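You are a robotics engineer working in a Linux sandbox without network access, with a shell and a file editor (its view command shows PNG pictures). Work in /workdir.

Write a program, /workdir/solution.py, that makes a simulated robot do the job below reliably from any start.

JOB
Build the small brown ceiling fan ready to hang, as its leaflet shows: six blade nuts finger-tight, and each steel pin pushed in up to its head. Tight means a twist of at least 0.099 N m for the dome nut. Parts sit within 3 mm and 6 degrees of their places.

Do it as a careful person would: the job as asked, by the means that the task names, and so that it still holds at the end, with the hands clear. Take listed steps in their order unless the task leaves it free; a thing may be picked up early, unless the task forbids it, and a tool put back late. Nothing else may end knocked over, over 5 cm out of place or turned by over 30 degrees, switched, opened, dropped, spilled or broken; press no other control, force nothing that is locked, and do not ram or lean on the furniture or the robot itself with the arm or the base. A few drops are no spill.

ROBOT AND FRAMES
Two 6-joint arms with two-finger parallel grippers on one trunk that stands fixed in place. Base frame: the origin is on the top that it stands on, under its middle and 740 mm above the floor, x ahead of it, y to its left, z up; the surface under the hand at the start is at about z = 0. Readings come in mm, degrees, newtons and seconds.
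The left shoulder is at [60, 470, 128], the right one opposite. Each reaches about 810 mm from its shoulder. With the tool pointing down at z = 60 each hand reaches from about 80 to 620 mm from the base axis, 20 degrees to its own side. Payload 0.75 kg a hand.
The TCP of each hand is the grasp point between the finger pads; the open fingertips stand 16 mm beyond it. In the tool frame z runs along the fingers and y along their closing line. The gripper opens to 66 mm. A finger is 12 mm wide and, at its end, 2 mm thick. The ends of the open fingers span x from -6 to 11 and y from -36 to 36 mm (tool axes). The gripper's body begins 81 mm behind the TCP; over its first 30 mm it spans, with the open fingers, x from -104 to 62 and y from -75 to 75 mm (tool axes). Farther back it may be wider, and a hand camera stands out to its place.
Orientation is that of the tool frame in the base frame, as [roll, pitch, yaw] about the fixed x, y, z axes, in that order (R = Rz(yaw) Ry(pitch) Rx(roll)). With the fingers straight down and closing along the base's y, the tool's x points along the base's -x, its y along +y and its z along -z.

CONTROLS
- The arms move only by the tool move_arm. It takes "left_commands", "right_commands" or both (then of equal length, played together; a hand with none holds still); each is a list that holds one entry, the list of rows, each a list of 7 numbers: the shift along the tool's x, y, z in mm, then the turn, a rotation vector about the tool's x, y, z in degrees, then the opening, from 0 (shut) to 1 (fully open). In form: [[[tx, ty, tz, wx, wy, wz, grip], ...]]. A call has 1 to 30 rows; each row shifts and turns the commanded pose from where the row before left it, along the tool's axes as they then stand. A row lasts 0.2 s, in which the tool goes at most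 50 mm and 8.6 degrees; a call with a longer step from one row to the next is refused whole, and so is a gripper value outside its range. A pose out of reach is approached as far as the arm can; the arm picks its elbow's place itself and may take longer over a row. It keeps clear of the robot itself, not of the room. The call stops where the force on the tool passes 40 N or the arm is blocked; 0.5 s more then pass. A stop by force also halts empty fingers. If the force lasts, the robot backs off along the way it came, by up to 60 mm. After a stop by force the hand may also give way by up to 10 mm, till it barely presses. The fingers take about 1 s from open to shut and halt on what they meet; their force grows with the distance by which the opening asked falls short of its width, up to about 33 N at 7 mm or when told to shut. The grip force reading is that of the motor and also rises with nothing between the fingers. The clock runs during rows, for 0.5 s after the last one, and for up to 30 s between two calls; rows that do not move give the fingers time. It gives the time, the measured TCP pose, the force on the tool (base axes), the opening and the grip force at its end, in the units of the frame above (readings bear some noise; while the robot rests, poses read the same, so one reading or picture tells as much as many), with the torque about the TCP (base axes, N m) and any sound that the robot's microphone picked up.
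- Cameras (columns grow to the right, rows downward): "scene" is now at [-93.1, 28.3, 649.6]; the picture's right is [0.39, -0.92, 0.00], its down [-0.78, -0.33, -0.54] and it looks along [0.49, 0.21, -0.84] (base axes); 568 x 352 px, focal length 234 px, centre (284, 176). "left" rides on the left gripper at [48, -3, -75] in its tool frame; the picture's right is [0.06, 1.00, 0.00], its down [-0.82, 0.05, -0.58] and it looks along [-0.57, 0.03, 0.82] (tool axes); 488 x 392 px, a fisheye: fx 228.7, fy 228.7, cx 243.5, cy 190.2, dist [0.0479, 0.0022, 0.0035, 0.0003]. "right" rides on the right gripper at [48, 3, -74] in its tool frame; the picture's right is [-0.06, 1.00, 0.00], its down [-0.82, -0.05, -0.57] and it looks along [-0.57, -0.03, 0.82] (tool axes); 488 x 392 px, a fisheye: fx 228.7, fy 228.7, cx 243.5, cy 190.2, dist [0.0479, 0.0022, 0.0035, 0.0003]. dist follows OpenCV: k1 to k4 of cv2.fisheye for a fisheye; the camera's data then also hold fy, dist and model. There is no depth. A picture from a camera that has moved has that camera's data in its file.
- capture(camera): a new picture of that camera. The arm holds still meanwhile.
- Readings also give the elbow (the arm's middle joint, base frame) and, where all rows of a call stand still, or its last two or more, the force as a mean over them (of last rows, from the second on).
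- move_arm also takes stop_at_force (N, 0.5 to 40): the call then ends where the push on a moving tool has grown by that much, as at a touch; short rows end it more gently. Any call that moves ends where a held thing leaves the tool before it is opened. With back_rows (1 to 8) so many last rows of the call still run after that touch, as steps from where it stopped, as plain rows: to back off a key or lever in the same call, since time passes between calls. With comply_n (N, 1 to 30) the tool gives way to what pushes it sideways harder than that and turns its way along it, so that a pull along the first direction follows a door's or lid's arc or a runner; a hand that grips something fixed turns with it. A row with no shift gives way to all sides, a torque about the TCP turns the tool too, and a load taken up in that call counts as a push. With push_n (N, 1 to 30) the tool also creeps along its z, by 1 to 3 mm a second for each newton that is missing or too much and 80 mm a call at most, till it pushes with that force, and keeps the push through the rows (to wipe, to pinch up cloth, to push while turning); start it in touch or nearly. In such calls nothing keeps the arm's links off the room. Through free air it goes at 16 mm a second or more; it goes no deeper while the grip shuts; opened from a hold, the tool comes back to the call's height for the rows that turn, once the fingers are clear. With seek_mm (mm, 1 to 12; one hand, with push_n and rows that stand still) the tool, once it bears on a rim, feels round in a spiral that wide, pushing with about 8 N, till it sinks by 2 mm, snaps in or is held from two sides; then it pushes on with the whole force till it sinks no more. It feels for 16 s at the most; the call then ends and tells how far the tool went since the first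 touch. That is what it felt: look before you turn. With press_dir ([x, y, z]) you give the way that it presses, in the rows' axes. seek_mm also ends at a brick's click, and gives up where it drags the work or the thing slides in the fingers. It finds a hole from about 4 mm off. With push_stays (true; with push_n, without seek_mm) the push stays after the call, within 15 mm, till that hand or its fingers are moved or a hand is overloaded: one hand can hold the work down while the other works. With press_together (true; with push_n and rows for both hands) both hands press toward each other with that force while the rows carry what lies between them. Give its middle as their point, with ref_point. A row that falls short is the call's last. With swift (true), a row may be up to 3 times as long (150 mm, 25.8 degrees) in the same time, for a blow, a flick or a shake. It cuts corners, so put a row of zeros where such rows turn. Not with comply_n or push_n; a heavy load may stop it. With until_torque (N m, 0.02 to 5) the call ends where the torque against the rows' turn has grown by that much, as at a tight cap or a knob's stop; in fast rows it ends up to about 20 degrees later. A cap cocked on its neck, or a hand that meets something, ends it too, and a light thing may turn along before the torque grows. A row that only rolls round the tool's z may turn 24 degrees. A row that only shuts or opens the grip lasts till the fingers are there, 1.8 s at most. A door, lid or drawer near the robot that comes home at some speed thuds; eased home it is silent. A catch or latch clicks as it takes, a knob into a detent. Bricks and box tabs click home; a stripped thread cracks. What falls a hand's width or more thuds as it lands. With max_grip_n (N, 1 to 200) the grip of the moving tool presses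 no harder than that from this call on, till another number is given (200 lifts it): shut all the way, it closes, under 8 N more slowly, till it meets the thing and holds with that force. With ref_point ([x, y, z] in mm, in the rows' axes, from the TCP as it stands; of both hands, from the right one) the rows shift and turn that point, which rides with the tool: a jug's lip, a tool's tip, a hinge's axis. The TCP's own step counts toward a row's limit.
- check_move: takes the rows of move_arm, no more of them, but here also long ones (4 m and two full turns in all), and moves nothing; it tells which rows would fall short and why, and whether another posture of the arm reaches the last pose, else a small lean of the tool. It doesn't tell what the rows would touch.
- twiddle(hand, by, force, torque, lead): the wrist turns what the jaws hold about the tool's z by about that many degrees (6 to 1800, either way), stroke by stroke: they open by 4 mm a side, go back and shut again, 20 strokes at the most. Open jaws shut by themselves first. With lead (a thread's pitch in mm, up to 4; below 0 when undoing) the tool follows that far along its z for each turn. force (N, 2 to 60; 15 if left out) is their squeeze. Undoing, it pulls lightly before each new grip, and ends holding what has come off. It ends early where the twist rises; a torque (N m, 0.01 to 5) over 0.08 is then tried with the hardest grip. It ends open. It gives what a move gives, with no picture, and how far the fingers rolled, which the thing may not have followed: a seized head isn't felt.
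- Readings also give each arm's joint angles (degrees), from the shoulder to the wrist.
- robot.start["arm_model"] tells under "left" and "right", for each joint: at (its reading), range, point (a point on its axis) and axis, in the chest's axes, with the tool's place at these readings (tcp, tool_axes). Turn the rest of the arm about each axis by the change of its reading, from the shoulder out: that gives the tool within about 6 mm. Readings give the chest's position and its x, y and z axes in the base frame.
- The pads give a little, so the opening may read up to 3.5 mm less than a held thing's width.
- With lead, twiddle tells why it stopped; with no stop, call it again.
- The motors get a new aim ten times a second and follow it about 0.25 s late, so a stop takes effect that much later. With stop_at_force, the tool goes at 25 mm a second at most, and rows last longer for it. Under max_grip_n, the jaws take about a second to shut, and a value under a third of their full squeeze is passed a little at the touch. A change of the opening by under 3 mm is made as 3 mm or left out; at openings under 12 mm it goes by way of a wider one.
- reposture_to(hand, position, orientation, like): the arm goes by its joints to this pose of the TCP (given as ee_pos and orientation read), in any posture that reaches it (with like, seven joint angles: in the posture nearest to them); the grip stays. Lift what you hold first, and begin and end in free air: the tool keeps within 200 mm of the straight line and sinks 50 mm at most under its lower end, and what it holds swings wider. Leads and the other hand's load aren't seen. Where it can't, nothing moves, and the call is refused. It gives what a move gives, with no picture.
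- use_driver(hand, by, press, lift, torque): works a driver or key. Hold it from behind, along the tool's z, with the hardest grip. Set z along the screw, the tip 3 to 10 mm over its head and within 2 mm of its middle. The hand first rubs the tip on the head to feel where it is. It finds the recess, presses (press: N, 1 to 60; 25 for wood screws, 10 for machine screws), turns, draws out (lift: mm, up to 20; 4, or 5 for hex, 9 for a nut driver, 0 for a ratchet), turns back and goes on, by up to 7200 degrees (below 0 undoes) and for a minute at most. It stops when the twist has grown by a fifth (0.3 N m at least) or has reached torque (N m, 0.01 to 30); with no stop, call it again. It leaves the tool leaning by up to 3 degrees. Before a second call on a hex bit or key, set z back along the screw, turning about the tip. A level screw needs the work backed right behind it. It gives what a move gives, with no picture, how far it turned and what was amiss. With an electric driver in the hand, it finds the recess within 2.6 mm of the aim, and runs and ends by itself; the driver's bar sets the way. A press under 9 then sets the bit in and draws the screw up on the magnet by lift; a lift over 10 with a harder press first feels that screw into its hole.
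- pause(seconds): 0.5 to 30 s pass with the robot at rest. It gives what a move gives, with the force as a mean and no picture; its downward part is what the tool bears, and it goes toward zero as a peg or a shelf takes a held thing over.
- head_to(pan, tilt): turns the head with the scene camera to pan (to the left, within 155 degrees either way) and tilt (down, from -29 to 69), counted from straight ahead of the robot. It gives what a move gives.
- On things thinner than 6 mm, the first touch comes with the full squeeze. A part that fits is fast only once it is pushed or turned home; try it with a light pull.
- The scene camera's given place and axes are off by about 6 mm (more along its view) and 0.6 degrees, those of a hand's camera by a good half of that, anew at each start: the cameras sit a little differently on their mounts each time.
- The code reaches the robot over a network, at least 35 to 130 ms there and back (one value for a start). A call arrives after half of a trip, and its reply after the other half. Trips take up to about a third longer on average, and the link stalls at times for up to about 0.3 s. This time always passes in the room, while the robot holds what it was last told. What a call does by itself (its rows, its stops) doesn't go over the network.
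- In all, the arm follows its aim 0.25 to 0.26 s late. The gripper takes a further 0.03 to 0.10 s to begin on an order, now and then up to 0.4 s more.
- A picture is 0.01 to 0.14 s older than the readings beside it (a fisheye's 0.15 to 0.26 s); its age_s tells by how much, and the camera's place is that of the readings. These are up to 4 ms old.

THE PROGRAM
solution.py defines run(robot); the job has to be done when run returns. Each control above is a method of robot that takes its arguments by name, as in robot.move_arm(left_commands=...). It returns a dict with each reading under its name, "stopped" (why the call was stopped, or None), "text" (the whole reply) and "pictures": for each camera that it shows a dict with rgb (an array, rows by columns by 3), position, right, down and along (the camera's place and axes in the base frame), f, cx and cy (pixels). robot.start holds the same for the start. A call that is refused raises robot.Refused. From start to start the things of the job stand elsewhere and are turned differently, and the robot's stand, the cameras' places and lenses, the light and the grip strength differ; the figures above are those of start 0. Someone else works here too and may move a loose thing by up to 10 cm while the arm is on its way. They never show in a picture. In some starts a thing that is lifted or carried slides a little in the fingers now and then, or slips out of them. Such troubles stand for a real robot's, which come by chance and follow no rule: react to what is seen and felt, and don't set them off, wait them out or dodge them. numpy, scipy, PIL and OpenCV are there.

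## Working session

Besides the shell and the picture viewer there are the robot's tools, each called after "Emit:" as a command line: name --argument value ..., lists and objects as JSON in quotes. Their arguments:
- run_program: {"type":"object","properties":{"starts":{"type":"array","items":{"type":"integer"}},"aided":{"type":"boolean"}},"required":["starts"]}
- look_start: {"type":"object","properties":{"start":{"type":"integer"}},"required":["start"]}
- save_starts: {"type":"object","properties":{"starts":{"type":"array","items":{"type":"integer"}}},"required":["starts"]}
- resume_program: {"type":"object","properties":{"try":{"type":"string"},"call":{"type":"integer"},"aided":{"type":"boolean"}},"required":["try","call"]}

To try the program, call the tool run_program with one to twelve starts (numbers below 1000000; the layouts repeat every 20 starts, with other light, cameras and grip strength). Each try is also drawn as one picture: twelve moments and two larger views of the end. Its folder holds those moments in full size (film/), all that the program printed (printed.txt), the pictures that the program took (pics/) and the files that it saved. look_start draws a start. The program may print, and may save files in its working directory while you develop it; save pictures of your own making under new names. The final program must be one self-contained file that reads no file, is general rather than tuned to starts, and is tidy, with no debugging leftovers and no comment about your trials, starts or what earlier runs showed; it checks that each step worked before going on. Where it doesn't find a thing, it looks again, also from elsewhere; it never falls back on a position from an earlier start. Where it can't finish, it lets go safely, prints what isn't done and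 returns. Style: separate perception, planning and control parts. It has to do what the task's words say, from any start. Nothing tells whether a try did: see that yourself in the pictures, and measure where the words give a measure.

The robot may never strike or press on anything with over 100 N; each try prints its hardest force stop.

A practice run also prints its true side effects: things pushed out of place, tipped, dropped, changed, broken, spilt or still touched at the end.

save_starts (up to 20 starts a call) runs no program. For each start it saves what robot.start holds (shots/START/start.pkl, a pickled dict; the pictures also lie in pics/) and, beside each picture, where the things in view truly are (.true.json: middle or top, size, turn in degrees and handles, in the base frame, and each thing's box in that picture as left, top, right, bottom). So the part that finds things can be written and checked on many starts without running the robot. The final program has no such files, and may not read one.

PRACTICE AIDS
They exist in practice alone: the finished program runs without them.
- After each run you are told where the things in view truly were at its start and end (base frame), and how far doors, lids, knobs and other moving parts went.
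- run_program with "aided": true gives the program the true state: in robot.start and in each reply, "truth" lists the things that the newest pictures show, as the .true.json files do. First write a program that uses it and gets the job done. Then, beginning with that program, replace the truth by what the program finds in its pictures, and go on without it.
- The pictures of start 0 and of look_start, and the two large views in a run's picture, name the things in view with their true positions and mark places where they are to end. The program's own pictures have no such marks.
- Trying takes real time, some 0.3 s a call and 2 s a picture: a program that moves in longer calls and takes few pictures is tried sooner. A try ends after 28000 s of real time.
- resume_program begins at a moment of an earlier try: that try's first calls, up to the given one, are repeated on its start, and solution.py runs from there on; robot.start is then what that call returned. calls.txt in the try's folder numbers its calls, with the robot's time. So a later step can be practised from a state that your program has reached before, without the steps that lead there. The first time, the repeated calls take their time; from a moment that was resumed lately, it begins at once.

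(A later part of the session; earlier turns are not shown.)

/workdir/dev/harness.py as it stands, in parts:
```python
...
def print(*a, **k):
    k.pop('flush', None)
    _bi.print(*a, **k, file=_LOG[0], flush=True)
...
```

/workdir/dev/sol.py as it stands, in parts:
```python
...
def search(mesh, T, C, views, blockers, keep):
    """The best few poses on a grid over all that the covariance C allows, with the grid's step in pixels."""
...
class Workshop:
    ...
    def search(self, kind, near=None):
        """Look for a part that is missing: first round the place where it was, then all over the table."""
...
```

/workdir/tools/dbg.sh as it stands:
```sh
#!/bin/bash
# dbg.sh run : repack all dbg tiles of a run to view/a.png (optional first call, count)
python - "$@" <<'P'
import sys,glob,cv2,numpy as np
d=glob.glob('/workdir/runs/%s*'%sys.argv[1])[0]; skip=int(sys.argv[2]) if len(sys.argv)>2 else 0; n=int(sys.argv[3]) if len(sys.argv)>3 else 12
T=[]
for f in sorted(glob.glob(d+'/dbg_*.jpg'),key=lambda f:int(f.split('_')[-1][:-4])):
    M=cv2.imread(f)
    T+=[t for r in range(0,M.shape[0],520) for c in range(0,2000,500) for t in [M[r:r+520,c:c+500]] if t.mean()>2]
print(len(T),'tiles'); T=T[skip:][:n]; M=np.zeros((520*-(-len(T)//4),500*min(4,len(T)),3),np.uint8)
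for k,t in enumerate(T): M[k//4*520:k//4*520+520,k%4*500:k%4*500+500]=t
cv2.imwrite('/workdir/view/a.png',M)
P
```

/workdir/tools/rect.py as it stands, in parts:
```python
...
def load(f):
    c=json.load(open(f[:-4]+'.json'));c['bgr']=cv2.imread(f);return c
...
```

```bash
cd /workdir; ls runs/029_start29/film runs/029_start29/pics | tail -30; python - <<'E'
import pickle
for s,ns in ((25,(280,281,282,283)),(29,(342,343,344,345))):
    L=pickle.load(open(f'/workdir/runs/029_start{s}/log.pkl','rb'))
    for n in ns:
        k=L[n][1]; r=L[n][2]
        print(s,n,L[n][0],{a:(len(b[0]) if 'commands' in a else b) for a,b in k.items()}, r['left_ee_pos'], r['left_gripper_width'], r['left_grip_force'], r['t'], r.get('sound'), [x for x in r if 'sound' in x or 'hear' in x])
        if r['stopped']: print(r['text'][:900])
E
```

```text
334_left.json
334_left.png
352_left.json
352_left.png
359_left.json
359_left.png
362_left.json
362_left.png
367_left.json
367_left.png
369_left.json
369_left.png
371_left.json
371_left.png
375_left.json
375_left.png
379_left.json
379_left.png
393_left.json
393_left.png
396_left.json
396_left.png
398_left.json
398_left.png
402_left.json
402_left.png
405_left.json
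405_left.png
409_left.json
409_left.png
25 280 move_arm {'left_commands': 4} [376.3, 400.8, 63.6] 40.1 0.1 440.9 None []
25 281 move_arm {'left_commands': 1, 'max_grip_n': 200} [376.3, 401.0, 63.5] 27.4 33.6 441.8 None []
25 282 move_arm {'left_commands': 10} [374.9, 398.9, 109.9] 0.0 25.3 444.9 None []
t: 444.9
left_ee_pos: [374.9, 398.9, 109.9]
left_orientation: [-176.7, 26.8, 165.6]
left_wrist_force: [0.5, 0.2, 0.8]
left_torque: [0.03, 0.15, -0.04]
left_gripper_width: 0.0
left_grip_force: 25.3
left_joint angles: [9.2, -16.7, 0.0, 135.5, 9.8, 35.1, -12.7]
left_elbow: [31.1, 475.2, 433.0]
right_ee_pos: [301.2, -469.6, 325.0]
right_orientation: [-180.0, -0.8, -179.8]
right_wrist_force: [-0.5, 0.5, -0.5]
right_torque: [0.0, -0.01, -0.02]
right_gripper_width: 66.0
right_grip_force: 0.0
right_joint angles: [0.1, -18.9, 0.0, 90.7, 0.0, 109.0, -0.2]
right_elbow: [19.0, -470.0, 430.9]
left joints allow a turn about the tool's z of: [160.0, -180.0]
chest position: [-0.1, 0.1, 127.7]
chest axes: [[1.0, 0.0, 0.0], [0.0, 1.0, 0.0], [0.0, 0.0, 1.0]]
head pan, tilt: [6.5, 44.8]
stopped in row 10 (left hand): the held thing left the tool; the commanded pose is now the measured one
25 283 move_arm {'left_commands': 1} [374.9, 398.9, 109.8] 0.0 25.2 445.7 None []
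29 342 move_arm {'left_commands': 4} [518.5, 436.0, 28.6] 21.4 0.0 511.5 None []
29 343 move_arm {'left_commands': 1, 'max_grip_n': 200} [518.2, 435.2, 27.9] 11.5 24.5 512.5 None []
29 344 move_arm {'left_commands': 10} [517.3, 435.2, 70.9] 0.0 17.8 515.5 None []
t: 515.5
left_ee_pos: [517.3, 435.2, 70.9]
left_orientation: [179.6, 29.3, 89.9]
left_wrist_force: [-0.9, -0.4, -0.2]
left_torque: [0.0, -0.06, 0.03]
left_gripper_width: 0.0
left_grip_force: 17.8
left_joint angles: [-7.8, 26.6, 0.0, 88.0, 30.6, 72.1, -109.2]
left_elbow: [246.1, 496.1, 369.9]
right_ee_pos: [301.0, -470.2, 324.7]
right_orientation: [180.0, -0.9, 179.9]
right_wrist_force: [0.2, 0.2, 0.7]
right_torque: [0.02, 0.01, -0.01]
right_gripper_width: 66.0
right_grip_force: 0.0
right_joint angles: [-0.1, -18.9, 0.0, 90.8, 0.0, 109.1, 0.0]
right_elbow: [19.1, -470.0, 431.1]
left joints allow a turn about the tool's z of: [60.0, -280.0]
chest position: [-0.0, 0.1, 128.1]
chest axes: [[1.0, 0.0, 0.0], [0.0, 1.0, 0.0], [0.0, 0.0, 1.0]]
head pan, tilt: [20.0, 61.1]
stopped in row 10 (left hand): the held thing left the tool; the commanded pose is now the measured one
29 345 move_arm {'left_commands': 1} [517.3, 435.2, 70.9] 0.0 17.9 516.2 None []
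```

View /workdir/runs/029_start29/film.png

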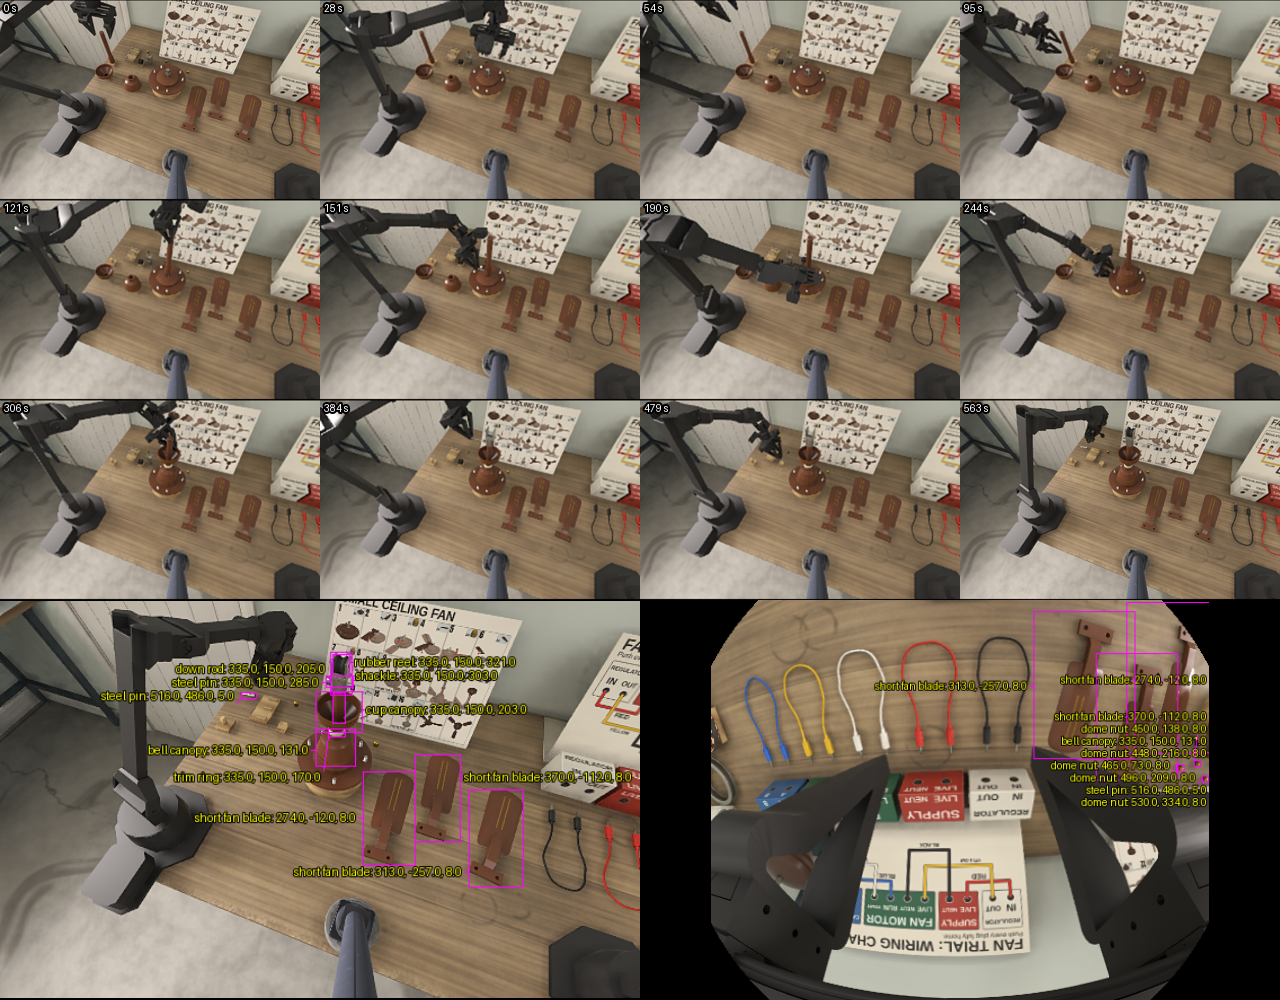

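```bash
cd /workdir; grep -B6 "held thing left" runs/026_start8/log.txt | cut -c1-170 | head -20; grep -B4 "held thing left" runs/016_start0/printed.txt | cut -c1-170 | head -12; echo; echo "== hold slid at take / see_held big moves"; grep -H "see_held" runs/02[2-9]*/log.txt | python -c "
import sys,re,numpy as np
for l in sys.stdin:
    m=re.search(r'\[(.*)\]',l); d=np.array(m.group(1).split(),float)
    if np.linalg.norm(d[:3])>2.5 or np.linalg.norm(d[3:])>4: print(l[5:150].rstrip())
" | head -40; grep -c "^> take" runs/02[2-9]*/log.txt | awk -F: '{s+=$2} END {print s, "takes"}'
```

```text
   settle 1 calls -> 0.32
> advance left  [0. 0. 1.] 6.10  @130
trouble: the nut is not where it was
> withdraw left  @131
> search nut [263.15 169.05  92.31]  @134
detect nut 
   #140 move_arm: heard: thud | stopped in row 9 (left hand): the held thing left the tool; the commanded pose is now the measured one
trouble: the left arm was stopped: stopped in row 9 (left hand): the held thing left the tool; the commanded pose is now the measured one
        short fan blade [155.0, 155.0, 80.0] 178.0 0
        dome nut [264.0, 130.0, 86.0] -143.0 0
        studded fan motor [333.0, 150.0, 84.0] -92.0 0
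== tight  call 118  t 236  cpu 1  wall {'move_arm': 49, 'capture': 8}
   #119 move_arm: stopped in row 4 (left hand): the held thing left the tool; the commanded pose is now the measured one

== hold slid at take / see_held big moves
026_start0/log.txt:   #108 see_held+far s0.87 n67 c0.77  moved(tool axes) [ 0.74  0.31 -3.46 -0.13 -7.36  0.55]
026_start0/log.txt:   #111 see_held+far s0.75 n71 c0.44  moved(tool axes) [  2.59   0.32  -8.61   0.53 -18.22  -0.54]
026_start0/log.txt:   #180 see_held+far s0.88 n58 c0.30  moved(tool axes) [ 0.11 -0.04  2.28 -0.13 12.59 -0.74]
026_start0/log.txt:   #321 see_held s0.69 n426 c0.38  moved(tool axes) [ 0.16  0.1  -0.58 -0.04  4.54 -0.  ]
026_start0/log.txt:   #321 see_held+far s0.80 n426 c0.31  moved(tool axes) [0.32 0.08 0.7  0.09 6.03 0.04]
026_start1/log.txt:   #119 see_held+far s0.82 n74 c0.36  moved(tool axes) [ 0.57 -0.03 -0.55  0.73 -2.43  3.34]
026_start2/log.txt:   #61 see_held+far s0.85 n418 c0.40  moved(tool axes) [ 1.19  0.17  0.9   0.81  9.22 -0.4 ]
026_start2/log.txt:   #74 see_held+far s0.85 n411 c0.44  moved(tool axes) [ 0.89  0.01  0.58 -0.03  6.79  0.4 ]
026_start2/log.txt:   #301 see_held+far s0.83 n415 c0.31  moved(tool axes) [ 0.54  0.06  0.79 -0.01  4.66  0.38]
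026_start3/log.txt:   #181 see_held s0.76 n400 c0.37  moved(tool axes) [ 0.36 -0.65 -1.28  0.96 -1.2  -4.18]
026_start3/log.txt:   #181 see_held+far s0.78 n401 c0.35  moved(tool axes) [ 0.51 -0.64 -1.94  1.31 -1.35 -4.17]
026_start8/log.txt:   #60 see_held s0.66 n499 c0.34  moved(tool axes) [-0.66  0.11 -1.86  0.1   5.21  0.  ]
026_start8/log.txt:   #60 see_held+far s0.80 n501 c0.41  moved(tool axes) [-0.77  0.28 -0.14  0.54  8.01 -0.12]
026_start8/log.txt:   #127 see_held+far s0.74 n55 c0.64  moved(tool axes) [-2.09 -0.24  2.54 -0.13  1.49  1.11]
026_start8/log.txt:   #157 see_held+far s0.75 n55 c0.45  moved(tool axes) [-5.52 -0.18  3.79 -0.65 29.48 -0.11]
029_start20/log.txt:   #81 see_held+far s0.74 n62 c0.54  moved(tool axes) [-1.34 -0.06  4.19  0.26  2.14  0.35]
029_start20/log.txt:   #210 see_held+far s0.92 n64 c0.70  moved(tool axes) [-0.92  0.26 -2.08  0.49 17.19  0.5 ]
029_start21/log.txt:   #305 see_held+far s0.72 n389 c0.41  moved(tool axes) [ 0.84  0.75 -2.67 -0.22 -1.83  1.73]
029_start21/log.txt:   #330 see_held+far s0.52 n262 c0.28  moved(tool axes) [ -1.5   -0.07  -1.07   0.48 -12.44  -0.25]
029_start21/log.txt:   #358 see_held s0.80 n83 c0.58  moved(tool axes) [ 1.43  0.09 -2.41 -0.21  0.31 -0.88]
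029_start21/log.txt:   #441 see_held s1.00 n279 c0.46  moved(tool axes) [ 2.26 -0.41 -2.53 -0.05  4.34 -0.32]
029_start21/log.txt:   #444 see_held+far s0.68 n288 c0.49  moved(tool axes) [-0.55  0.26  5.95 -0.01  9.34  1.06]
029_start21/log.txt:   #453 see_held+far s0.71 n300 c0.35  moved(tool axes) [ 3.5  -0.03 -4.23  0.04  1.23 -0.3 ]
029_start21/log.txt:   #473 see_held+far s0.78 n297 c0.28  moved(tool axes) [ 3.54 -0.32 -1.96 -0.34  4.95  1.34]
029_start21/log.txt:   #493 see_held+far s0.76 n306 c0.31  moved(tool axes) [ 3.14 -0.32 -3.51 -0.48  1.53  0.76]
029_start21/log.txt:   #513 see_held+far s0.69 n283 c0.49  moved(tool axes) [-2.32  0.54  7.72  0.25  6.89 -0.42]
029_start21/log.txt:   #515 see_held+far s0.60 n286 c0.48  moved(tool axes) [-0.66  0.49  7.12  0.08  9.23 -0.17]
029_start21/log.txt:   #523 see_held+far s0.93 n285 c0.30  moved(tool axes) [-3.53  0.13 -0.12  0.07 -7.11 -0.07]
029_start21/log.txt:   #531 see_held+far s0.79 n291 c0.28  moved(tool axes) [ 2.66 -0.34 -1.15 -0.35  4.33  0.96]
029_start21/log.txt:   #556 see_held+far s0.70 n311 c0.37  moved(tool axes) [ 4.64  0.03 -3.04 -0.29  5.18 -0.1 ]
029_start21/log.txt:   #561 see_held+far s0.90 n287 c0.36  moved(tool axes) [-4.18 -0.11  0.35  0.12 -7.3   0.27]
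029_start21/log.txt:   #633 see_held+far s0.72 n304 c0.31  moved(tool axes) [ 3.   -0.27 -1.04 -0.21  4.91  1.  ]
029_start21/log.txt:   #646 see_held+far s0.61 n265 c0.42  moved(tool axes) [-0.86  0.1  -2.48  0.1  -7.   -0.68]
029_start21/log.txt:   #648 see_held+far s0.73 n274 c0.42  moved(tool axes) [-0.07 -0.19 -3.07  0.06 -3.06 -0.46]
029_start21/log.txt:   #670 see_held+far s0.45 n299 c0.24  moved(tool axes) [ -0.92   0.34   0.89   0.09 -13.56  -1.29]
029_start21/log.txt:   #675 see_held+far s0.79 n286 c0.52  moved(tool axes) [ -4.1    0.73  -2.11  -0.01 -15.45   0.83]
029_start21/log.txt:   #684 see_held+far s0.84 n257 c0.48  moved(tool axes) [-0.21  0.01  3.74 -0.2   3.21  0.09]
029_start21/log.txt:   #686 see_held+far s0.83 n245 c0.58  moved(tool axes) [-0.57 -0.07  5.86  0.15  4.58  0.88]
029_start23/log.txt:   #68 see_held+far s0.80 n313 c0.12  moved(tool axes) [ 1.87  0.07 -3.83 -0.12 -0.69 -0.76]
029_start23/log.txt:   #86 see_held s0.85 n80 c0.59  moved(tool axes) [ 1.31  0.23 -3.01 -0.66  0.19 -1.  ]
102 takes
```

```bash
cd /workdir; grep -v "^detect" runs/029_start27/log.txt | sed -n '/done rod/,/done pin#10/p' | cut -c1-170 | grep -v settle | head -70;  grep -v "^detect" runs/029_start27/log.txt | sed -n '/done cup/,/trouble/p' | cut -c1-170 | grep -v -E "settle|see_fan|^> measure|see_rocking" | head -120
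```

```text
== done rod#9  call 96  t 171  cpu 21  wall {'reposture_to': 1, 'move_arm': 121, 'capture': 58}
> mount pin#10  @96
> take left pin(440,394,14) lean36/h-91  @96
   #98 see_loose s0.78 n114 c0.46  moved(tool axes) [ 0.11 -0.67 -1.32 -0.91  0.25 -1.22]
   #104 see_held s0.92 n90 c0.41  moved(tool axes) [ 0.92 -0.13 -2.26  0.36  0.1   0.61]
   @104 held tool [439.52 419.68  70.5 ] width 11.8 gripF 22.1 F [1.4, -0.3, -3.7] Tq [0.03, -0.13, 0.08] bias [ 0.   -0.06 -0.1   0.06  0.19 -0.09]
     hold [ 0.82  0.05 -4.28  0.36  0.63  0.61]
     truth steel pin [440.0, 409.0, 58.0] yaw 179.0 tilt 90
> insert_pin left pin#10 rod(326,137,204)   @104
> align left rod(326,137,204)  [ 0. 52. -5.]  @104
   #106 see_held s0.83 n93 c0.25  moved(tool axes) [-0.78 -0.04  0.76 -0.14 -0.7   0.21]
   #106 see_fan s0.85 n444 c0.71  moved(tool axes) [ 0.17  0.29 -0.07  0.11  0.01  0.09]
   #106 see_host s0.96 n146 c0.50  moved(tool axes) [ 0.29 -0.55  0.83  0.43 -0.48 -0.26]
   #110 see_rocking s0.85 n413 c0.66  moved(tool axes) [ 0.04  0.3  -0.67 -0.06 -0.08 -0.11]
   rocking [-0.01  0.26  0.19 -0.04  0.02  0.15]
     truth down rod [335.0, 150.0, 205.0] yaw -89.0 tilt 0
> advance left  [0.03 1.   0.  ] 31.50  @110
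< advance 32.42
   @111  tool [332.01 192.42 135.49] width 11.8 gripF 22.1 F [-3.3, 2.2, -0.8] Tq [0.09, 0.08, -0.1] bias [ 0.13 -0.21  0.05  0.19  0.34  0.03]
   #112 see_rocking s0.87 n362 c0.63  moved(tool axes) [ 2.44  0.07 -1.66  0.06 -0.07  0.09]
   rocking [-0.08  0.22  0.16 -0.14  0.01  0.06]
     truth down rod [335.0, 150.0, 205.0] yaw -93.0 tilt 0
   #116 see_rocking s0.87 n334 c0.59  moved(tool axes) [ 2.44  0.06 -1.64  0.03 -0.12  0.  ]
   rocking [-0.02  0.2   0.16 -0.17  0.04  0.16]
     truth down rod [335.0, 150.0, 205.0] yaw -93.0 tilt 0
   #120 see_rocking s0.89 n331 c0.57  moved(tool axes) [ 2.19  0.59 -1.4   0.01  0.01 -0.14]
   rocking [ 0.53 -0.14 -0.1  -0.01  0.11  0.25]
     truth down rod [335.0, 150.0, 205.0] yaw -92.0 tilt 0
   #124 see_rocking s0.88 n333 c0.55  moved(tool axes) [ 2.28  0.29 -1.84  0.04 -0.01  0.09]
   rocking [ 0.22  0.2   0.3  -0.08  0.    0.06]
     truth down rod [335.0, 150.0, 205.0] yaw -92.0 tilt 0
   #128 see_rocking s0.87 n335 c0.56  moved(tool axes) [ 2.23  0.35 -1.66 -0.01 -0.02 -0.05]
   rocking [ 0.3   0.05  0.15 -0.05  0.04  0.19]
     truth down rod [335.0, 150.0, 205.0] yaw -92.0 tilt 0
> press_home pin#10  @131
   #135 see_fan s0.92 n455 c0.68  moved(tool axes) [-0.28  0.56 -0.05 -0.03  0.08  0.02]
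   #135 see_host s0.82 n307 c0.38  moved(tool axes) [-0.15 -0.82  0.81 -1.31  1.12  1.44]
> measure pin#10    @135
   #135 measure s0.96 n86 c0.68  moved(tool axes) [ 0.    0.02  0.12  0.9  -0.01 -1.41]
< measure [ -0.43  -0.19 -15.    -0.33   1.64  -0.01]
> pinch  180.00 -45.00 4.00  @135
< pinch 28.50
   #148 see_fan s0.91 n465 c0.65  moved(tool axes) [ 0.1  -0.74 -0.47 -0.02  0.1  -0.1 ]
   #148 see_host s0.84 n306 c0.36  moved(tool axes) [-0.48 -0.75  0.6  -0.31  1.07  0.24]
> measure pin#10    @148
   #148 measure s0.84 n86 c0.65  moved(tool axes) [ 1.05 -0.54  0.37  0.11  0.01  1.81]
< measure [  1.41   0.89 -14.23   1.33  -1.22   0.01]
> pinch  180.00 -45.00 2.80  @148
< pinch 37.60
     truth steel pin [335.0, 150.0, 124.0] yaw 0.0 tilt 90
== done pin#10  call 159  t 255  cpu 23  wall {'reposture_to': 1, 'move_arm': 205, 'capture': 74}
== done cup canopy#13  call 267  t 421  cpu 31  wall {'reposture_to': 1, 'move_arm': 385, 'capture': 111}
> mount shackle#14  @267
> take left shackle(371,395,30) lean24/h-5  @267
   #270 see_loose s0.68 n277 c0.40  moved(tool axes) [0.04 1.15 0.23 0.3  0.07 0.47]
   #277 see_held s0.62 n309 c0.25  moved(tool axes) [ 0.45  0.13 -0.45  0.05 -2.54  0.13]
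   #277 see_held+far s0.63 n310 c0.25  moved(tool axes) [ 0.46  0.14 -0.45  0.04 -2.54  0.11]
   @277 held tool [371.52 395.13  98.73] width 27.4 gripF 22.0 F [0.7, -1.0, -4.0] Tq [0.0, -0.14, -0.02] bias [ 0.   -0.2  -0.45 -0.15  0.97  0.39]
     hold [ 1.12  0.17 -1.05  0.04 -2.64  0.15]
     truth shackle [371.0, 408.0, 70.0] yaw -94.0 tilt 3
> insert left shackle#14 rod(327,136,204)   @277
> align left rod(327,136,204)  [ 0.  0. 44.]  @277
   #280 see_held s0.81 n308 c0.11  moved(tool axes) [-0.01 -0.02 -0.01 -0.01  0.05  0.14]
   #280 see_host s0.97 n91 c0.05  moved(tool axes) [ 0.65  2.38 -1.33 -0.56 -0.15 -1.42]
> advance left  [0. 0. 1.] 22.00  @284
< advance 22.21
   @285  tool [329.03 137.36 354.41] width 27.4 gripF 22.9 F [3.7, -6.3, 4.5] Tq [0.14, 0.07, 0.07] bias [ 0.36  0.27 -1.26  0.1   0.81  0.75]
   #286 see_held s0.79 n310 c0.01  moved(tool axes) [ 0.05 -0.01 -0.11 -0.06 -0.05 -0.01]
   #286 see_held+far s0.79 n307 c0.02  moved(tool axes) [ 0.05 -0.01 -0.12 -0.12 -0.03 -0.04]
> advance left  [0. 0. 1.] 13.00  @286
< advance 13.40
   @287  tool [329.13 137.1  345.53] width 27.4 gripF 22.0 F [1.9, -3.5, 1.7] Tq [0.11, 0.07, 0.05] bias [ 0.36  0.27 -1.26  0.1   0.81  0.75]
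   #288 see_held s0.77 n309 c0.03  moved(tool axes) [ 0.03 -0.03 -0.24  0.01 -0.04  0.03]
   #288 see_held+far s0.78 n309 c0.03  moved(tool axes) [ 0.06 -0.05 -0.33  0.   -0.05  0.05]
> advance left  [0. 0. 1.] -2.50  @288
< advance -0.71
   @289  tool [329.74 136.42 331.23] width 27.4 gripF 21.7 F [1.0, -2.7, 0.9] Tq [-0.06, -0.06, -0.01] bias [ 0.36  0.27 -1.26  0.1   0.81  0.75]
   #290 see_held s0.82 n308 c0.09  moved(tool axes) [ 0.03  0.01  0.06 -0.03  0.06  0.01]
> inspect shackle#14  @293
   #297 see_host s0.73 n78 c0.03  moved(tool axes) [-0.4  -3.22  0.33 -0.33  0.33  0.82]
   #297 measure s0.75 n496 c0.22  moved(tool axes) [ 0.35  1.61 -0.51  0.55 -0.45 -0.63]
   #297 measure+far s0.75 n496 c0.22  moved(tool axes) [ 0.34  1.64 -0.51  0.61 -0.46 -0.54]
< measure [ 0.88 -0.23  0.36 -0.01  0.94  0.05]
< inspect [ 0.88 -0.23  0.36 -0.01  0.94  0.05]
     truth shackle [335.0, 150.0, 303.0] yaw -90.0 tilt 0
== done shackle#14  call 297  t 466  cpu 32  wall {'reposture_to': 1, 'move_arm': 432, 'capture': 120}
> mount pin#15  @297
> take left pin(479,393,14) lean29/h-90  @297
   #299 see_loose s0.79 n115 c0.53  moved(tool axes) [-0.02  0.49 -0.69  1.16  0.14  1.96]
   #306 see_held s0.78 n100 c0.66  moved(tool axes) [ 0.21 -0.05 -0.76  0.23 -0.22  0.54]
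   #306 see_held+far s0.80 n98 c0.67  moved(tool axes) [ 0.53 -0.13 -1.33  0.2  -0.04  0.48]
   @306 held tool [481.62 415.31  69.96] width 11.8 gripF 21.9 F [0.1, -0.4, -2.8] Tq [0.02, -0.16, 0.08] bias [ 0.   -0.16 -0.15  0.05  0.48  0.06]
     hold [ 1.08  0.11 -1.18  0.22 -0.13  0.54]
     truth steel pin [335.0, 151.0, 124.0] yaw 2.0 tilt 90
     truth steel pin [481.0, 408.0, 55.0] yaw -3.0 tilt 90
> insert_pin left pin#15 shackle(327,136,302)   @306
> align left shackle(327,136,302)  [ 0. 52. -5.]  @306
   #308 see_held s0.86 n100 c0.65  moved(tool axes) [ 0.45  0.05 -0.86 -0.02 -0.09 -0.1 ]
   #308 see_host s0.77 n264 c0.08  moved(tool axes) [ 0.7  -0.   -0.62  0.23  0.12 -0.01]
   rocking [ 0.26 -1.53 -0.05  0.44  0.05  0.11]
     truth shackle [335.0, 150.0, 303.0] yaw -90.0 tilt 0
> advance left  [0.03 1.   0.  ] 31.50  @313
< advance 32.59
   @314  tool [330.12 192.42 299.67] width 11.8 gripF 22.4 F [-2.8, 3.3, -0.5] Tq [0.03, 0.09, -0.1] bias [ 0.56 -0.18 -0.39 -0.13  0.65  0.34]
   rocking [ 0.36 -6.41 -0.06  1.89  0.14  1.66]
     truth shackle [336.0, 144.0, 303.0] yaw -90.0 tilt 1
> advance left  [0.03 1.   0.  ] 52.00  @316
< advance 50.55
   @317  tool [330.29 210.36 298.45] width 11.8 gripF 21.7 F [3.9, -2.9, 1.7] Tq [-0.05, -0.14, 0.08] bias [ 0.56 -0.18 -0.39 -0.13  0.65  0.34]
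> align left shackle(326,137,302)  [ 0. 52. -5.]  @317
   #319 see_held s0.87 n100 c0.53  moved(tool axes) [ 0.17  0.08 -0.61  0.   -0.29 -0.1 ]
   #319 see_host s0.77 n298 c0.13  moved(tool axes) [ 1.6   2.28 -1.14  0.77  0.1   0.39]
   rocking [ 1.45 -3.01 -0.4   0.41  0.16  0.33]
     truth shackle [335.0, 150.0, 303.0] yaw -91.0 tilt 0
> advance left  [0.03 1.   0.  ] 31.50  @329
< advance 32.42
   @330  tool [329.86 193.44 300.07] width 11.8 gripF 22.1 F [-4.1, 2.7, -1.5] Tq [0.04, 0.09, -0.06] bias [ 0.51 -0.11 -0.83 -0.09  1.12  0.2 ]
   rocking [ 2.47 -6.27  0.14  1.23  0.57 -0.86]
     truth shackle [336.0, 146.0, 303.0] yaw -91.0 tilt 1
> advance left  [0.03 1.   0.  ] 52.00  @332
< advance 52.83
   @333  tool [329.7  213.81 299.44] width 11.8 gripF 22.1 F [4.0, -2.5, 1.2] Tq [-0.03, -0.13, 0.05] bias [ 0.51 -0.11 -0.83 -0.09  1.12  0.2 ]
> align left shackle(325,139,302)  [ 0. 52. -5.]  @333
   #335 see_held s0.86 n101 c0.67  moved(tool axes) [ 0.19 -0.01 -0.49  0.08 -0.14 -0.08]
   #335 see_host s0.78 n313 c0.14  moved(tool axes) [ 1.28  1.9  -0.1   0.6  -0.26  1.5 ]
   rocking [ 0.5   0.31 -0.26  0.51 -0.1  -0.24]
     truth shackle [335.0, 150.0, 303.0] yaw -91.0 tilt 0
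> advance left  [0.03 1.   0.  ] 31.50  @339
< advance 32.19
   @340  tool [330.27 190.59 301.4 ] width 11.8 gripF 22.0 F [-3.2, 2.8, -2.4] Tq [0.04, 0.12, -0.08] bias [ 0.48 -0.11 -0.83 -0.08  1.11  0.19]
   rocking [ 1.4   0.7   0.18  0.01  0.32 -0.71]
     truth shackle [336.0, 149.0, 303.0] yaw -92.0 tilt 0
   rocking [-0.37  0.37  0.21 -0.1  -0.08 -0.61]
     truth shackle [334.0, 149.0, 303.0] yaw -91.0 tilt 0
   rocking [ 0.22  0.89  0.32 -0.12  0.03 -1.24]
     truth shackle [335.0, 149.0, 303.0] yaw -91.0 tilt 0
> press_home pin#15  @352
   #356 see_host s0.84 n292 c0.18  moved(tool axes) [ 0.45 -0.44  1.   -0.79 -0.28  1.04]
   #356 measure s0.94 n77 c0.94  moved(tool axes) [ 0.04  4.91  1.17  3.42  0.06 -1.5 ]
< measure [ -0.44  -0.13 -12.1    1.92   3.2   -0.01]
> pinch  180.00 -35.00 4.00  @356
< pinch 28.10
   #372 see_host s0.82 n298 c0.27  moved(tool axes) [ 1.75 -4.16  1.39 -3.93 -0.21  5.48]
   #372 measure s0.86 n87 c0.90  moved(tool axes) [-0.23  1.35  1.15  3.74  0.27 -1.55]
< measure [ -0.73  -0.21 -15.99   2.19   3.41  -0.01]
> pinch  180.00 -35.00 2.80  @372
< pinch 28.10
   #388 see_host s0.72 n295 c0.18  moved(tool axes) [ 1.74 -4.34  1.66 -3.86 -0.23  5.17]
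   #388 measure s0.88 n86 c0.86  moved(tool axes) [-0.23  0.58  0.91  2.49  0.26  0.43]
< measure [ -0.03   0.03 -15.34   2.3    1.08   0.  ]
> pinch  180.00 -35.00 1.60  @388
< pinch 47.10
   #404 see_host s0.83 n288 c0.27  moved(tool axes) [ 2.   -3.71  1.64 -3.83 -0.17  5.6 ]
   #404 measure s0.42 n83 c0.07  moved(tool axes) [-0.59 -1.47  0.43  1.12  0.2   1.3 ]
   #404 measure+far s0.95 n67 c0.91  moved(tool axes) [-1.16  9.71 -0.11  1.86  0.1  -1.55]
< measure [-0.74 -0.2  -6.12  0.63  2.34 -0.01]
> pinch  180.00 -35.00 2.80  @404
< pinch 28.50
   #418 see_host s0.84 n302 c0.25  moved(tool axes) [ 2.15 -5.09  1.21 -5.18 -0.32  7.37]
   #418 measure s0.86 n84 c0.87  moved(tool axes) [-0.95  2.46  1.4   4.11  0.46 -1.09]
< measure [ -1.1   -0.38 -15.05   2.77   3.25   0.  ]
> pinch  180.00 -35.00 1.60  @418
< pinch 28.90
trouble: the pin does not go in up to its head
```

```bash
cd /workdir; grep -v "^detect" runs/029_start21/log.txt | sed -n '/done pin#15/,/trouble/p' | cut -c1-170 | grep -v -E "see_fan|^> measure|see_rocking" | head -75; tools/dbg.sh 029_start21 0 1 >/dev/null; cp runs/029_start21/dbg_434.jpg view/a.jpg
```

```text
== done pin#15  call 429  t 654  cpu 33  wall {'reposture_to': 1, 'move_arm': 628, 'capture': 147}
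> mount reel#16  @429
> take left reel(433,327,23) lean25/h89  @429
   #434 see_loose s0.87 n252 c0.91  moved(tool axes) [ 0.94 -0.45 -1.02 -0.4  -0.64  0.71]
   settle 1 calls -> 0.17
   #441 see_held s1.00 n279 c0.46  moved(tool axes) [ 2.26 -0.41 -2.53 -0.05  4.34 -0.32]
   @441 held tool [433.51 337.18  74.43] width 28.2 gripF 14.9 F [0.2, 0.0, -4.0] Tq [-0.02, -0.16, 0.07] bias [ 0.   -0.05 -0.07  0.16 -0.01 -0.14]
     hold [ 1.27 -0.45 -5.18 -0.06  4.36 -0.34]
     truth rubber reel [430.0, 338.0, 67.0] yaw 15.0 tilt 91
> insert left reel#16 shackle(335,144,302)   @441
> align left shackle(335,144,302)  [ 0.  0. 42.]  @441
   #444 see_held s0.76 n282 c0.37  moved(tool axes) [ 0.29  0.04 -0.54 -0.1   0.05  0.06]
   #444 see_held+far s0.68 n288 c0.49  moved(tool axes) [-0.55  0.26  5.95 -0.01  9.34  1.06]
   #444 see_host s0.93 n65 c0.86  moved(tool axes) [-0.75  0.13  0.2  -0.31  0.33  0.66]
   settle 5 calls -> 0.96
> advance left  [0. 0. 1.] 20.00  @451
< advance 30.58
   @452  tool [332.9  154.42 354.65] width 28.2 gripF 14.8 F [3.4, -3.5, 14.4] Tq [0.12, 0.04, -0.01] bias [-0.37  0.72 -0.37  0.17  0.38 -0.33]
   #453 see_held s0.70 n281 c0.29  moved(tool axes) [ 0.12 -0.03 -0.22  0.14  0.03  0.03]
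   #453 see_held+far s0.71 n300 c0.35  moved(tool axes) [ 3.5  -0.03 -4.23  0.04  1.23 -0.3 ]
> advance left  [0. 0. 1.] 42.00  @454
< advance 37.56
   @455  tool [333.91 155.6  361.41] width 28.2 gripF 15.1 F [-4.6, 4.4, -5.5] Tq [-0.03, -0.12, 0.04] bias [-0.37  0.72 -0.37  0.17  0.38 -0.33]
> align left shackle(334,143,302)  [ 0.  0. 42.]  @455
   #457 see_held s0.83 n284 c0.41  moved(tool axes) [ 0.09 -0.02 -0.14  0.   -0.05  0.06]
   #457 see_host s0.93 n67 c0.79  moved(tool axes) [-0.61  0.21  0.44 -0.65  0.13  0.77]
   settle 4 calls -> 0.62
> advance left  [0. 0. 1.] 20.00  @463
< advance 17.82
   @464  tool [333.5  152.   341.64] width 28.2 gripF 15.2 F [4.4, -4.2, 5.0] Tq [0.11, 0.06, 0.0] bias [-0.51  0.51 -0.07  0.23  0.35 -0.38]
   #465 see_held s0.88 n283 c0.72  moved(tool axes) [-0.38 -0.12 -0.    0.11 -0.67  0.04]
> advance left  [0. 0. 1.] 11.00  @465
< advance 7.99
   @466  tool [333.58 151.89 332.03] width 28.2 gripF 14.9 F [5.5, -4.6, 4.2] Tq [0.09, 0.11, -0.01] bias [-0.51  0.51 -0.07  0.23  0.35 -0.38]
   #467 see_held s0.96 n282 c0.63  moved(tool axes) [-0.06 -0.02  0.22 -0.25  0.06 -0.07]
> advance left  [0. 0. 1.] -2.50  @467
< advance 5.74
   @468  tool [330.89 152.69 329.88] width 28.2 gripF 14.4 F [3.0, -2.2, 8.7] Tq [-0.03, -0.02, 0.03] bias [-0.51  0.51 -0.07  0.23  0.35 -0.38]
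   #469 see_held s0.93 n282 c0.88  moved(tool axes) [ 0.41 -0.09 -0.29  0.03  0.66  0.11]
> advance left  [0. 0. 1.] 42.00  @470
< advance 38.54
   @471  tool [330.27 152.71 362.24] width 28.2 gripF 14.7 F [-4.8, 3.8, -5.5] Tq [-0.09, -0.11, 0.02] bias [-0.51  0.51 -0.07  0.23  0.35 -0.38]
> align left shackle(335,144,302)  [ 0.  0. 42.]  @471
   #473 see_held s0.71 n285 c0.59  moved(tool axes) [ 0.05  0.08 -0.08  0.03 -0.15  0.05]
   #473 see_held+far s0.78 n297 c0.28  moved(tool axes) [ 3.54 -0.32 -1.96 -0.34  4.95  1.34]
   #473 see_host s0.93 n62 c0.54  moved(tool axes) [-0.75  0.63  0.28 -0.34  0.08  1.  ]
   settle 2 calls -> 0.63
> advance left  [0. 0. 1.] 20.00  @477
< advance 18.75
   @478  tool [333.72 150.11 342.46] width 28.2 gripF 15.0 F [5.0, -5.2, 3.9] Tq [0.07, 0.04, -0.01] bias [-0.51  0.48 -0.39  0.34  0.31 -0.35]
   #479 see_held s0.90 n259 c0.74  moved(tool axes) [-0.27 -0.04 -0.05 -0.31 -0.48 -0.11]
> advance left  [0. 0. 1.] 11.00  @479
< advance 10.33
   @480  tool [333.98 150.11 334.15] width 28.2 gripF 14.8 F [5.8, -6.0, 3.7] Tq [0.07, 0.12, 0.02] bias [-0.51  0.48 -0.39  0.34  0.31 -0.35]
   #481 see_held s0.94 n263 c0.68  moved(tool axes) [ 0.   -0.07 -0.08  0.08  0.01 -0.  ]
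> advance left  [0. 0. 1.] -2.50  @481
< advance 5.51
   @482  tool [332.91 150.68 329.1 ] width 28.2 gripF 15.1 F [3.9, -2.6, 9.2] Tq [0.04, 0.02, -0.02] bias [-0.51  0.48 -0.39  0.34  0.31 -0.35]
   #483 see_held s0.84 n265 c0.79  moved(tool axes) [ 0.36 -0.08 -0.38  0.04  0.41  0.08]
> advance left  [0. 0. 1.] 42.00  @484
< advance 39.72
   @485  tool [333.39 149.78 362.84] width 28.2 gripF 15.1 F [-4.5, 4.5, -5.9] Tq [-0.06, -0.12, 0.04] bias [-0.51  0.48 -0.39  0.34  0.31 -0.35]
> align left shackle(335,143,302)  [ 0.  0. 42.]  @485
   #487 see_held s0.92 n284 c0.61  moved(tool axes) [ 0.39  0.07  0.25 -0.04  0.7   0.06]
   #487 see_host s0.95 n58 c0.49  moved(tool axes) [ 0.71  0.68 -0.25 -0.28 -0.11  0.25]
   settle 2 calls -> 0.62
> advance left  [0. 0. 1.] 20.00  @491
< advance 30.51
   @492  tool [331.4  154.01 354.72] width 28.2 gripF 14.4 F [4.2, -2.7, 12.6] Tq [0.12, 0.06, -0.01] bias [-0.51  0.24 -0.1   0.35  0.12 -0.3 ]
   #493 see_held s0.62 n297 c0.45  moved(tool axes) [ 1.66 -0.02  0.14 -0.    3.6   0.08]
   #493 see_held+far s0.76 n306 c0.31  moved(tool axes) [ 3.14 -0.32 -3.51 -0.48  1.53  0.76]
> advance left  [0. 0. 1.] 42.00  @494
< advance 40.67
   @495  tool [331.66 153.82 364.19] width 28.2 gripF 15.1 F [-2.4, 2.5, -3.7] Tq [0.01, 0.08, 0.0] bias [-0.51  0.24 -0.1   0.35  0.12 -0.3 ]
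> align left shackle(335,144,302)  [ 0.  0. 42.]  @495
```

View /workdir/runs/029_start21/dbg_434.jpg

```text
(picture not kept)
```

```bash
cd /workdir; cat > tools/tr.py <<'E'
import pickle,sys
run,name,a,b=sys.argv[1],sys.argv[2],int(sys.argv[3]),int(sys.argv[4]); low=float(sys.argv[5]) if len(sys.argv)>5 else -99
L=pickle.load(open(f'/workdir/runs/{run}/log.pkl','rb')); last=None
for n in sorted(k for k in L if k!='start'):
    if a<=n<=b:
        d=[(t['name'][-8:],t['centre'],t['yaw'],t['tilt']) for t in L[n][2].get('truth',[]) or [] if any(w in t['name'] for w in name.split(',')) and t['centre'][2]>low]
        if d!=last and d: print(n,L[n][0][:4],' '.join('%s(%d %d %d)y%d t%d'%(x[0],*x[1],x[2],x[3]) for x in d))
        last=d
E
python tools/tr.py 029_start21 reel,shackle 462 484; python tools/tr.py 029_start21 reel,shackle 678 742; grep -v "^detect" runs/029_start21/log.txt | sed -n '/done reel/,$p' | cut -c1-150 | grep -v -E "see_fan|^> measure|see_rocking" | head -50
```

```text
462 move shackle(333 151 303)y-91 t2 ber reel(334 152 347)y-53 t87
463 move shackle(333 151 303)y-90 t2 ber reel(334 152 347)y-51 t87
464 move shackle(335 151 303)y-90 t2 ber reel(333 152 334)y-48 t87
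466 move shackle(335 152 303)y-91 t0 ber reel(333 152 325)y-45 t87
468 move shackle(332 152 303)y-91 t1 ber reel(331 152 322)y-41 t88
470 move shackle(332 152 303)y-92 t1 ber reel(331 152 323)y-39 t88
471 move shackle(335 150 303)y-92 t0 ber reel(330 153 355)y-38 t87
472 move shackle(335 150 303)y-92 t0 ber reel(334 152 356)y-59 t86
474 move shackle(335 150 303)y-92 t0 ber reel(334 149 351)y-58 t87
475 move shackle(335 150 303)y-92 t0 ber reel(333 149 345)y-58 t87
476 move shackle(335 150 303)y-92 t0 ber reel(334 150 344)y-59 t87
477 move shackle(335 151 303)y-92 t0 ber reel(333 151 345)y-56 t87
478 move shackle(335 150 303)y-92 t0 ber reel(334 150 335)y-55 t87
480 move shackle(335 150 303)y-91 t0 ber reel(334 150 327)y-55 t87
482 move shackle(334 151 303)y-91 t0 ber reel(333 151 322)y-61 t88
678 move shackle(335 150 303)y-89 t0 ber reel(337 149 357)y5 t90
679 move shackle(335 150 303)y-89 t0 ber reel(338 149 350)y5 t90
680 move shackle(335 150 303)y-89 t0 ber reel(336 150 350)y2 t90
681 move shackle(335 150 303)y-89 t0 ber reel(336 149 343)y3 t90
683 move shackle(335 150 303)y-90 t0 ber reel(335 149 334)y6 t90
685 move shackle(335 148 303)y-91 t2 ber reel(335 148 326)y24 t91
687 move shackle(336 149 303)y-91 t1 ber reel(336 149 327)y33 t91
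688 move shackle(335 149 303)y-91 t0 ber reel(336 150 321)y-1 t90
708 move shackle(336 147 303)y-91 t2 ber reel(336 147 321)y-38 t88
709 capt shackle(336 147 303)y-91 t2 ber reel(336 147 321)y-39 t88
710 move shackle(335 146 303)y-91 t3 ber reel(335 145 322)y-56 t87
711 move shackle(336 144 303)y-91 t4 ber reel(336 143 322)y-58 t86
712 move shackle(334 143 303)y-91 t4 ber reel(335 142 322)y-69 t86
713 capt shackle(335 143 303)y-91 t4 ber reel(335 142 322)y-68 t86
714 move shackle(334 148 303)y-90 t3 ber reel(334 148 321)y-55 t87
715 move shackle(335 145 303)y-90 t4 ber reel(335 144 322)y-61 t86
716 move shackle(335 145 303)y-90 t3 ber reel(335 144 321)y-55 t87
717 move shackle(334 147 303)y-90 t3 ber reel(335 147 322)y-57 t87
719 move shackle(334 146 304)y-90 t3 ber reel(334 145 322)y-63 t87
720 move shackle(334 144 304)y-90 t4 ber reel(334 143 322)y-65 t86
721 move shackle(333 144 303)y-91 t4 ber reel(333 143 322)y-68 t86
723 move shackle(334 148 303)y-90 t3 ber reel(334 148 322)y-60 t87
724 move shackle(335 147 304)y-90 t3 ber reel(335 147 322)y-58 t87
725 move shackle(335 147 303)y-90 t3 ber reel(335 146 321)y-62 t87
726 move shackle(334 147 303)y-90 t3 ber reel(334 146 322)y-66 t87
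727 capt shackle(335 146 303)y-90 t3 ber reel(335 146 322)y-64 t87
728 move shackle(335 146 303)y-90 t3 ber reel(335 146 322)y-65 t87
729 move shackle(335 147 303)y-90 t3 ber reel(335 146 321)y-59 t87
730 move shackle(335 149 303)y-90 t2 ber reel(334 149 321)y-92 t88
731 move shackle(335 150 303)y-89 t2 ber reel(334 149 321)y-92 t88
732 move shackle(335 149 303)y-89 t0 ber reel(336 150 321)y1 t90
741 move shackle(335 149 303)y-89 t0 ber reel(336 149 321)y-3 t90
== done reel#16  call 690  t 989  cpu 41  wall {'reposture_to': 1, 'move_arm': 1284, 'capture': 227}
> mount pin#17  @690
> take left pin(525,400,14) lean36/h-89  @690
   #692 see_loose s0.85 n108 c0.61  moved(tool axes) [ 0.18  0.08 -0.79  1.49 -0.21  2.06]
   settle 2 calls -> 0.41
   #700 see_held s0.64 n78 c0.25  moved(tool axes) [-0.42  0.14 -0.14 -0.74 -0.21 -1.54]
   #700 see_held+far s0.66 n76 c0.25  moved(tool axes) [-0.54  0.14  0.01 -0.63 -0.64 -1.74]
   @700 held tool [527.28 425.4   71.6 ] width 11.4 gripF 32.8 F [0.4, -0.2, -3.2] Tq [0.0, -0.13, 0.12] bias [ 0.   -0.42  0.45  0.24 -0.11 -0.05]
     hold [-0.56 -0.09 -1.29 -0.74 -0.17 -1.54]
     truth steel pin [523.0, 409.0, 59.0] yaw 38.0 tilt 91
> insert_pin left pin#17 shackle(335,143,301)   @700
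> align left shackle(335,143,301)  [ 0. 52. -5.]  @700
   #703 see_held s0.71 n77 c0.21  moved(tool axes) [ 0.43 -0.09 -0.7   0.14 -0.07  0.11]
   #703 see_held+far s0.74 n77 c0.22  moved(tool axes) [ 0.83 -0.23 -1.47  0.05  0.15  0.28]
   #703 see_host s0.85 n110 c0.11  moved(tool axes) [-0.04  2.87 -1.05  1.09 -1.01  2.26]
   settle 1 calls -> 0.59
   rocking [-0.46  0.64  2.46  0.24 -0.3  -0.56]
     truth shackle [335.0, 149.0, 303.0] yaw -91.0 tilt 0
> advance left  [0.02 1.   0.  ] 31.50  @707
< advance 31.74
   @708  tool [335.82 203.03 336.07] width 11.4 gripF 33.6 F [-3.2, 1.6, -2.7] Tq [0.01, 0.11, -0.07] bias [-0.54 -0.27  0.05  0.29 -0.03 -0.44]
   rocking [ 0.76 -1.14  2.45  0.45  0.19 -0.61]
     truth shackle [336.0, 147.0, 303.0] yaw -91.0 tilt 2
   rocking [-0.49 -5.86  3.09  1.96 -0.26 -0.67]
     truth shackle [335.0, 143.0, 303.0] yaw -91.0 tilt 4
> advance left  [0.02 1.   0.  ] 29.45  @713
< advance 30.02
   @714  tool [334.99 201.29 335.79] width 11.4 gripF 32.9 F [4.4, -2.2, 1.7] Tq [0.03, -0.12, 0.09] bias [-0.54 -0.27  0.05  0.29 -0.03 -0.44]
   rocking [-0.38 -1.04  1.52 -0.01 -0.12 -0.38]
     truth shackle [334.0, 147.0, 303.0] yaw -90.0 tilt 3
   rocking [-1.53 -4.71  1.79  0.86 -0.47 -1.03]
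     truth shackle [333.0, 144.0, 303.0] yaw -91.0 tilt 4
> advance left  [0.02 1.   0.  ] 19.19  @722
< advance 19.62
   @723  tool [333.97 190.83 336.29] width 11.4 gripF 33.2 F [4.5, -3.1, 1.6] Tq [0.02, -0.08, 0.06] bias [-0.54 -0.27  0.05  0.29 -0.03 -0.44]
   rocking [-0.22 -1.39  1.84 -0.1  -0.22 -0.2 ]
     truth shackle [335.0, 146.0, 303.0] yaw -90.0 tilt 3
> advance left  [0.02 1.   0.  ] 52.00  @731
< advance 51.95
   @732  tool [335.15 223.28 336.79] width 11.4 gripF 33.0 F [4.9, -2.8, 1.9] Tq [0.01, -0.16, 0.1] bias [-0.54 -0.27  0.05  0.29 -0.03 -0.44]
> align left shackle(334,144,301)  [ 0. 52. -5.]  @732
   #734 see_held s0.60 n77 c0.22  moved(tool axes) [ 0.09 -0.03 -0.28 -0.01 -0.01 -0.  ]
   #734 see_held+far s0.67 n77 c0.22  moved(tool axes) [ 0.66 -0.18 -1.64  0.31 -0.75  1.72]
   #734 see_host s0.79 n89 c0.30  moved(tool axes) [-9.18 -5.03 -1.   -3.47  4.83 -4.83]
   #736 see_held s0.81 n79 c0.17  moved(tool axes) [ 0.    0.02 -0.65  0.09 -2.43  0.03]
   #736 see_host s0.36 n55 c0.14  moved(tool axes) [-0.97 -0.46  5.29 -0.31  0.32  1.08]
   #738 see_held s0.83 n78 c0.21  moved(tool axes) [ 0.3   0.02 -0.23 -0.11  0.84  0.09]
   #738 see_host s0.48 n67 c0.24  moved(tool axes) [-4.8  -8.96  6.01 -4.06  1.17 -6.67]
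   settle 0 calls -> 0.25
   rocking [-1.04 -3.87 -8.35  0.04  0.13 -0.72]
```

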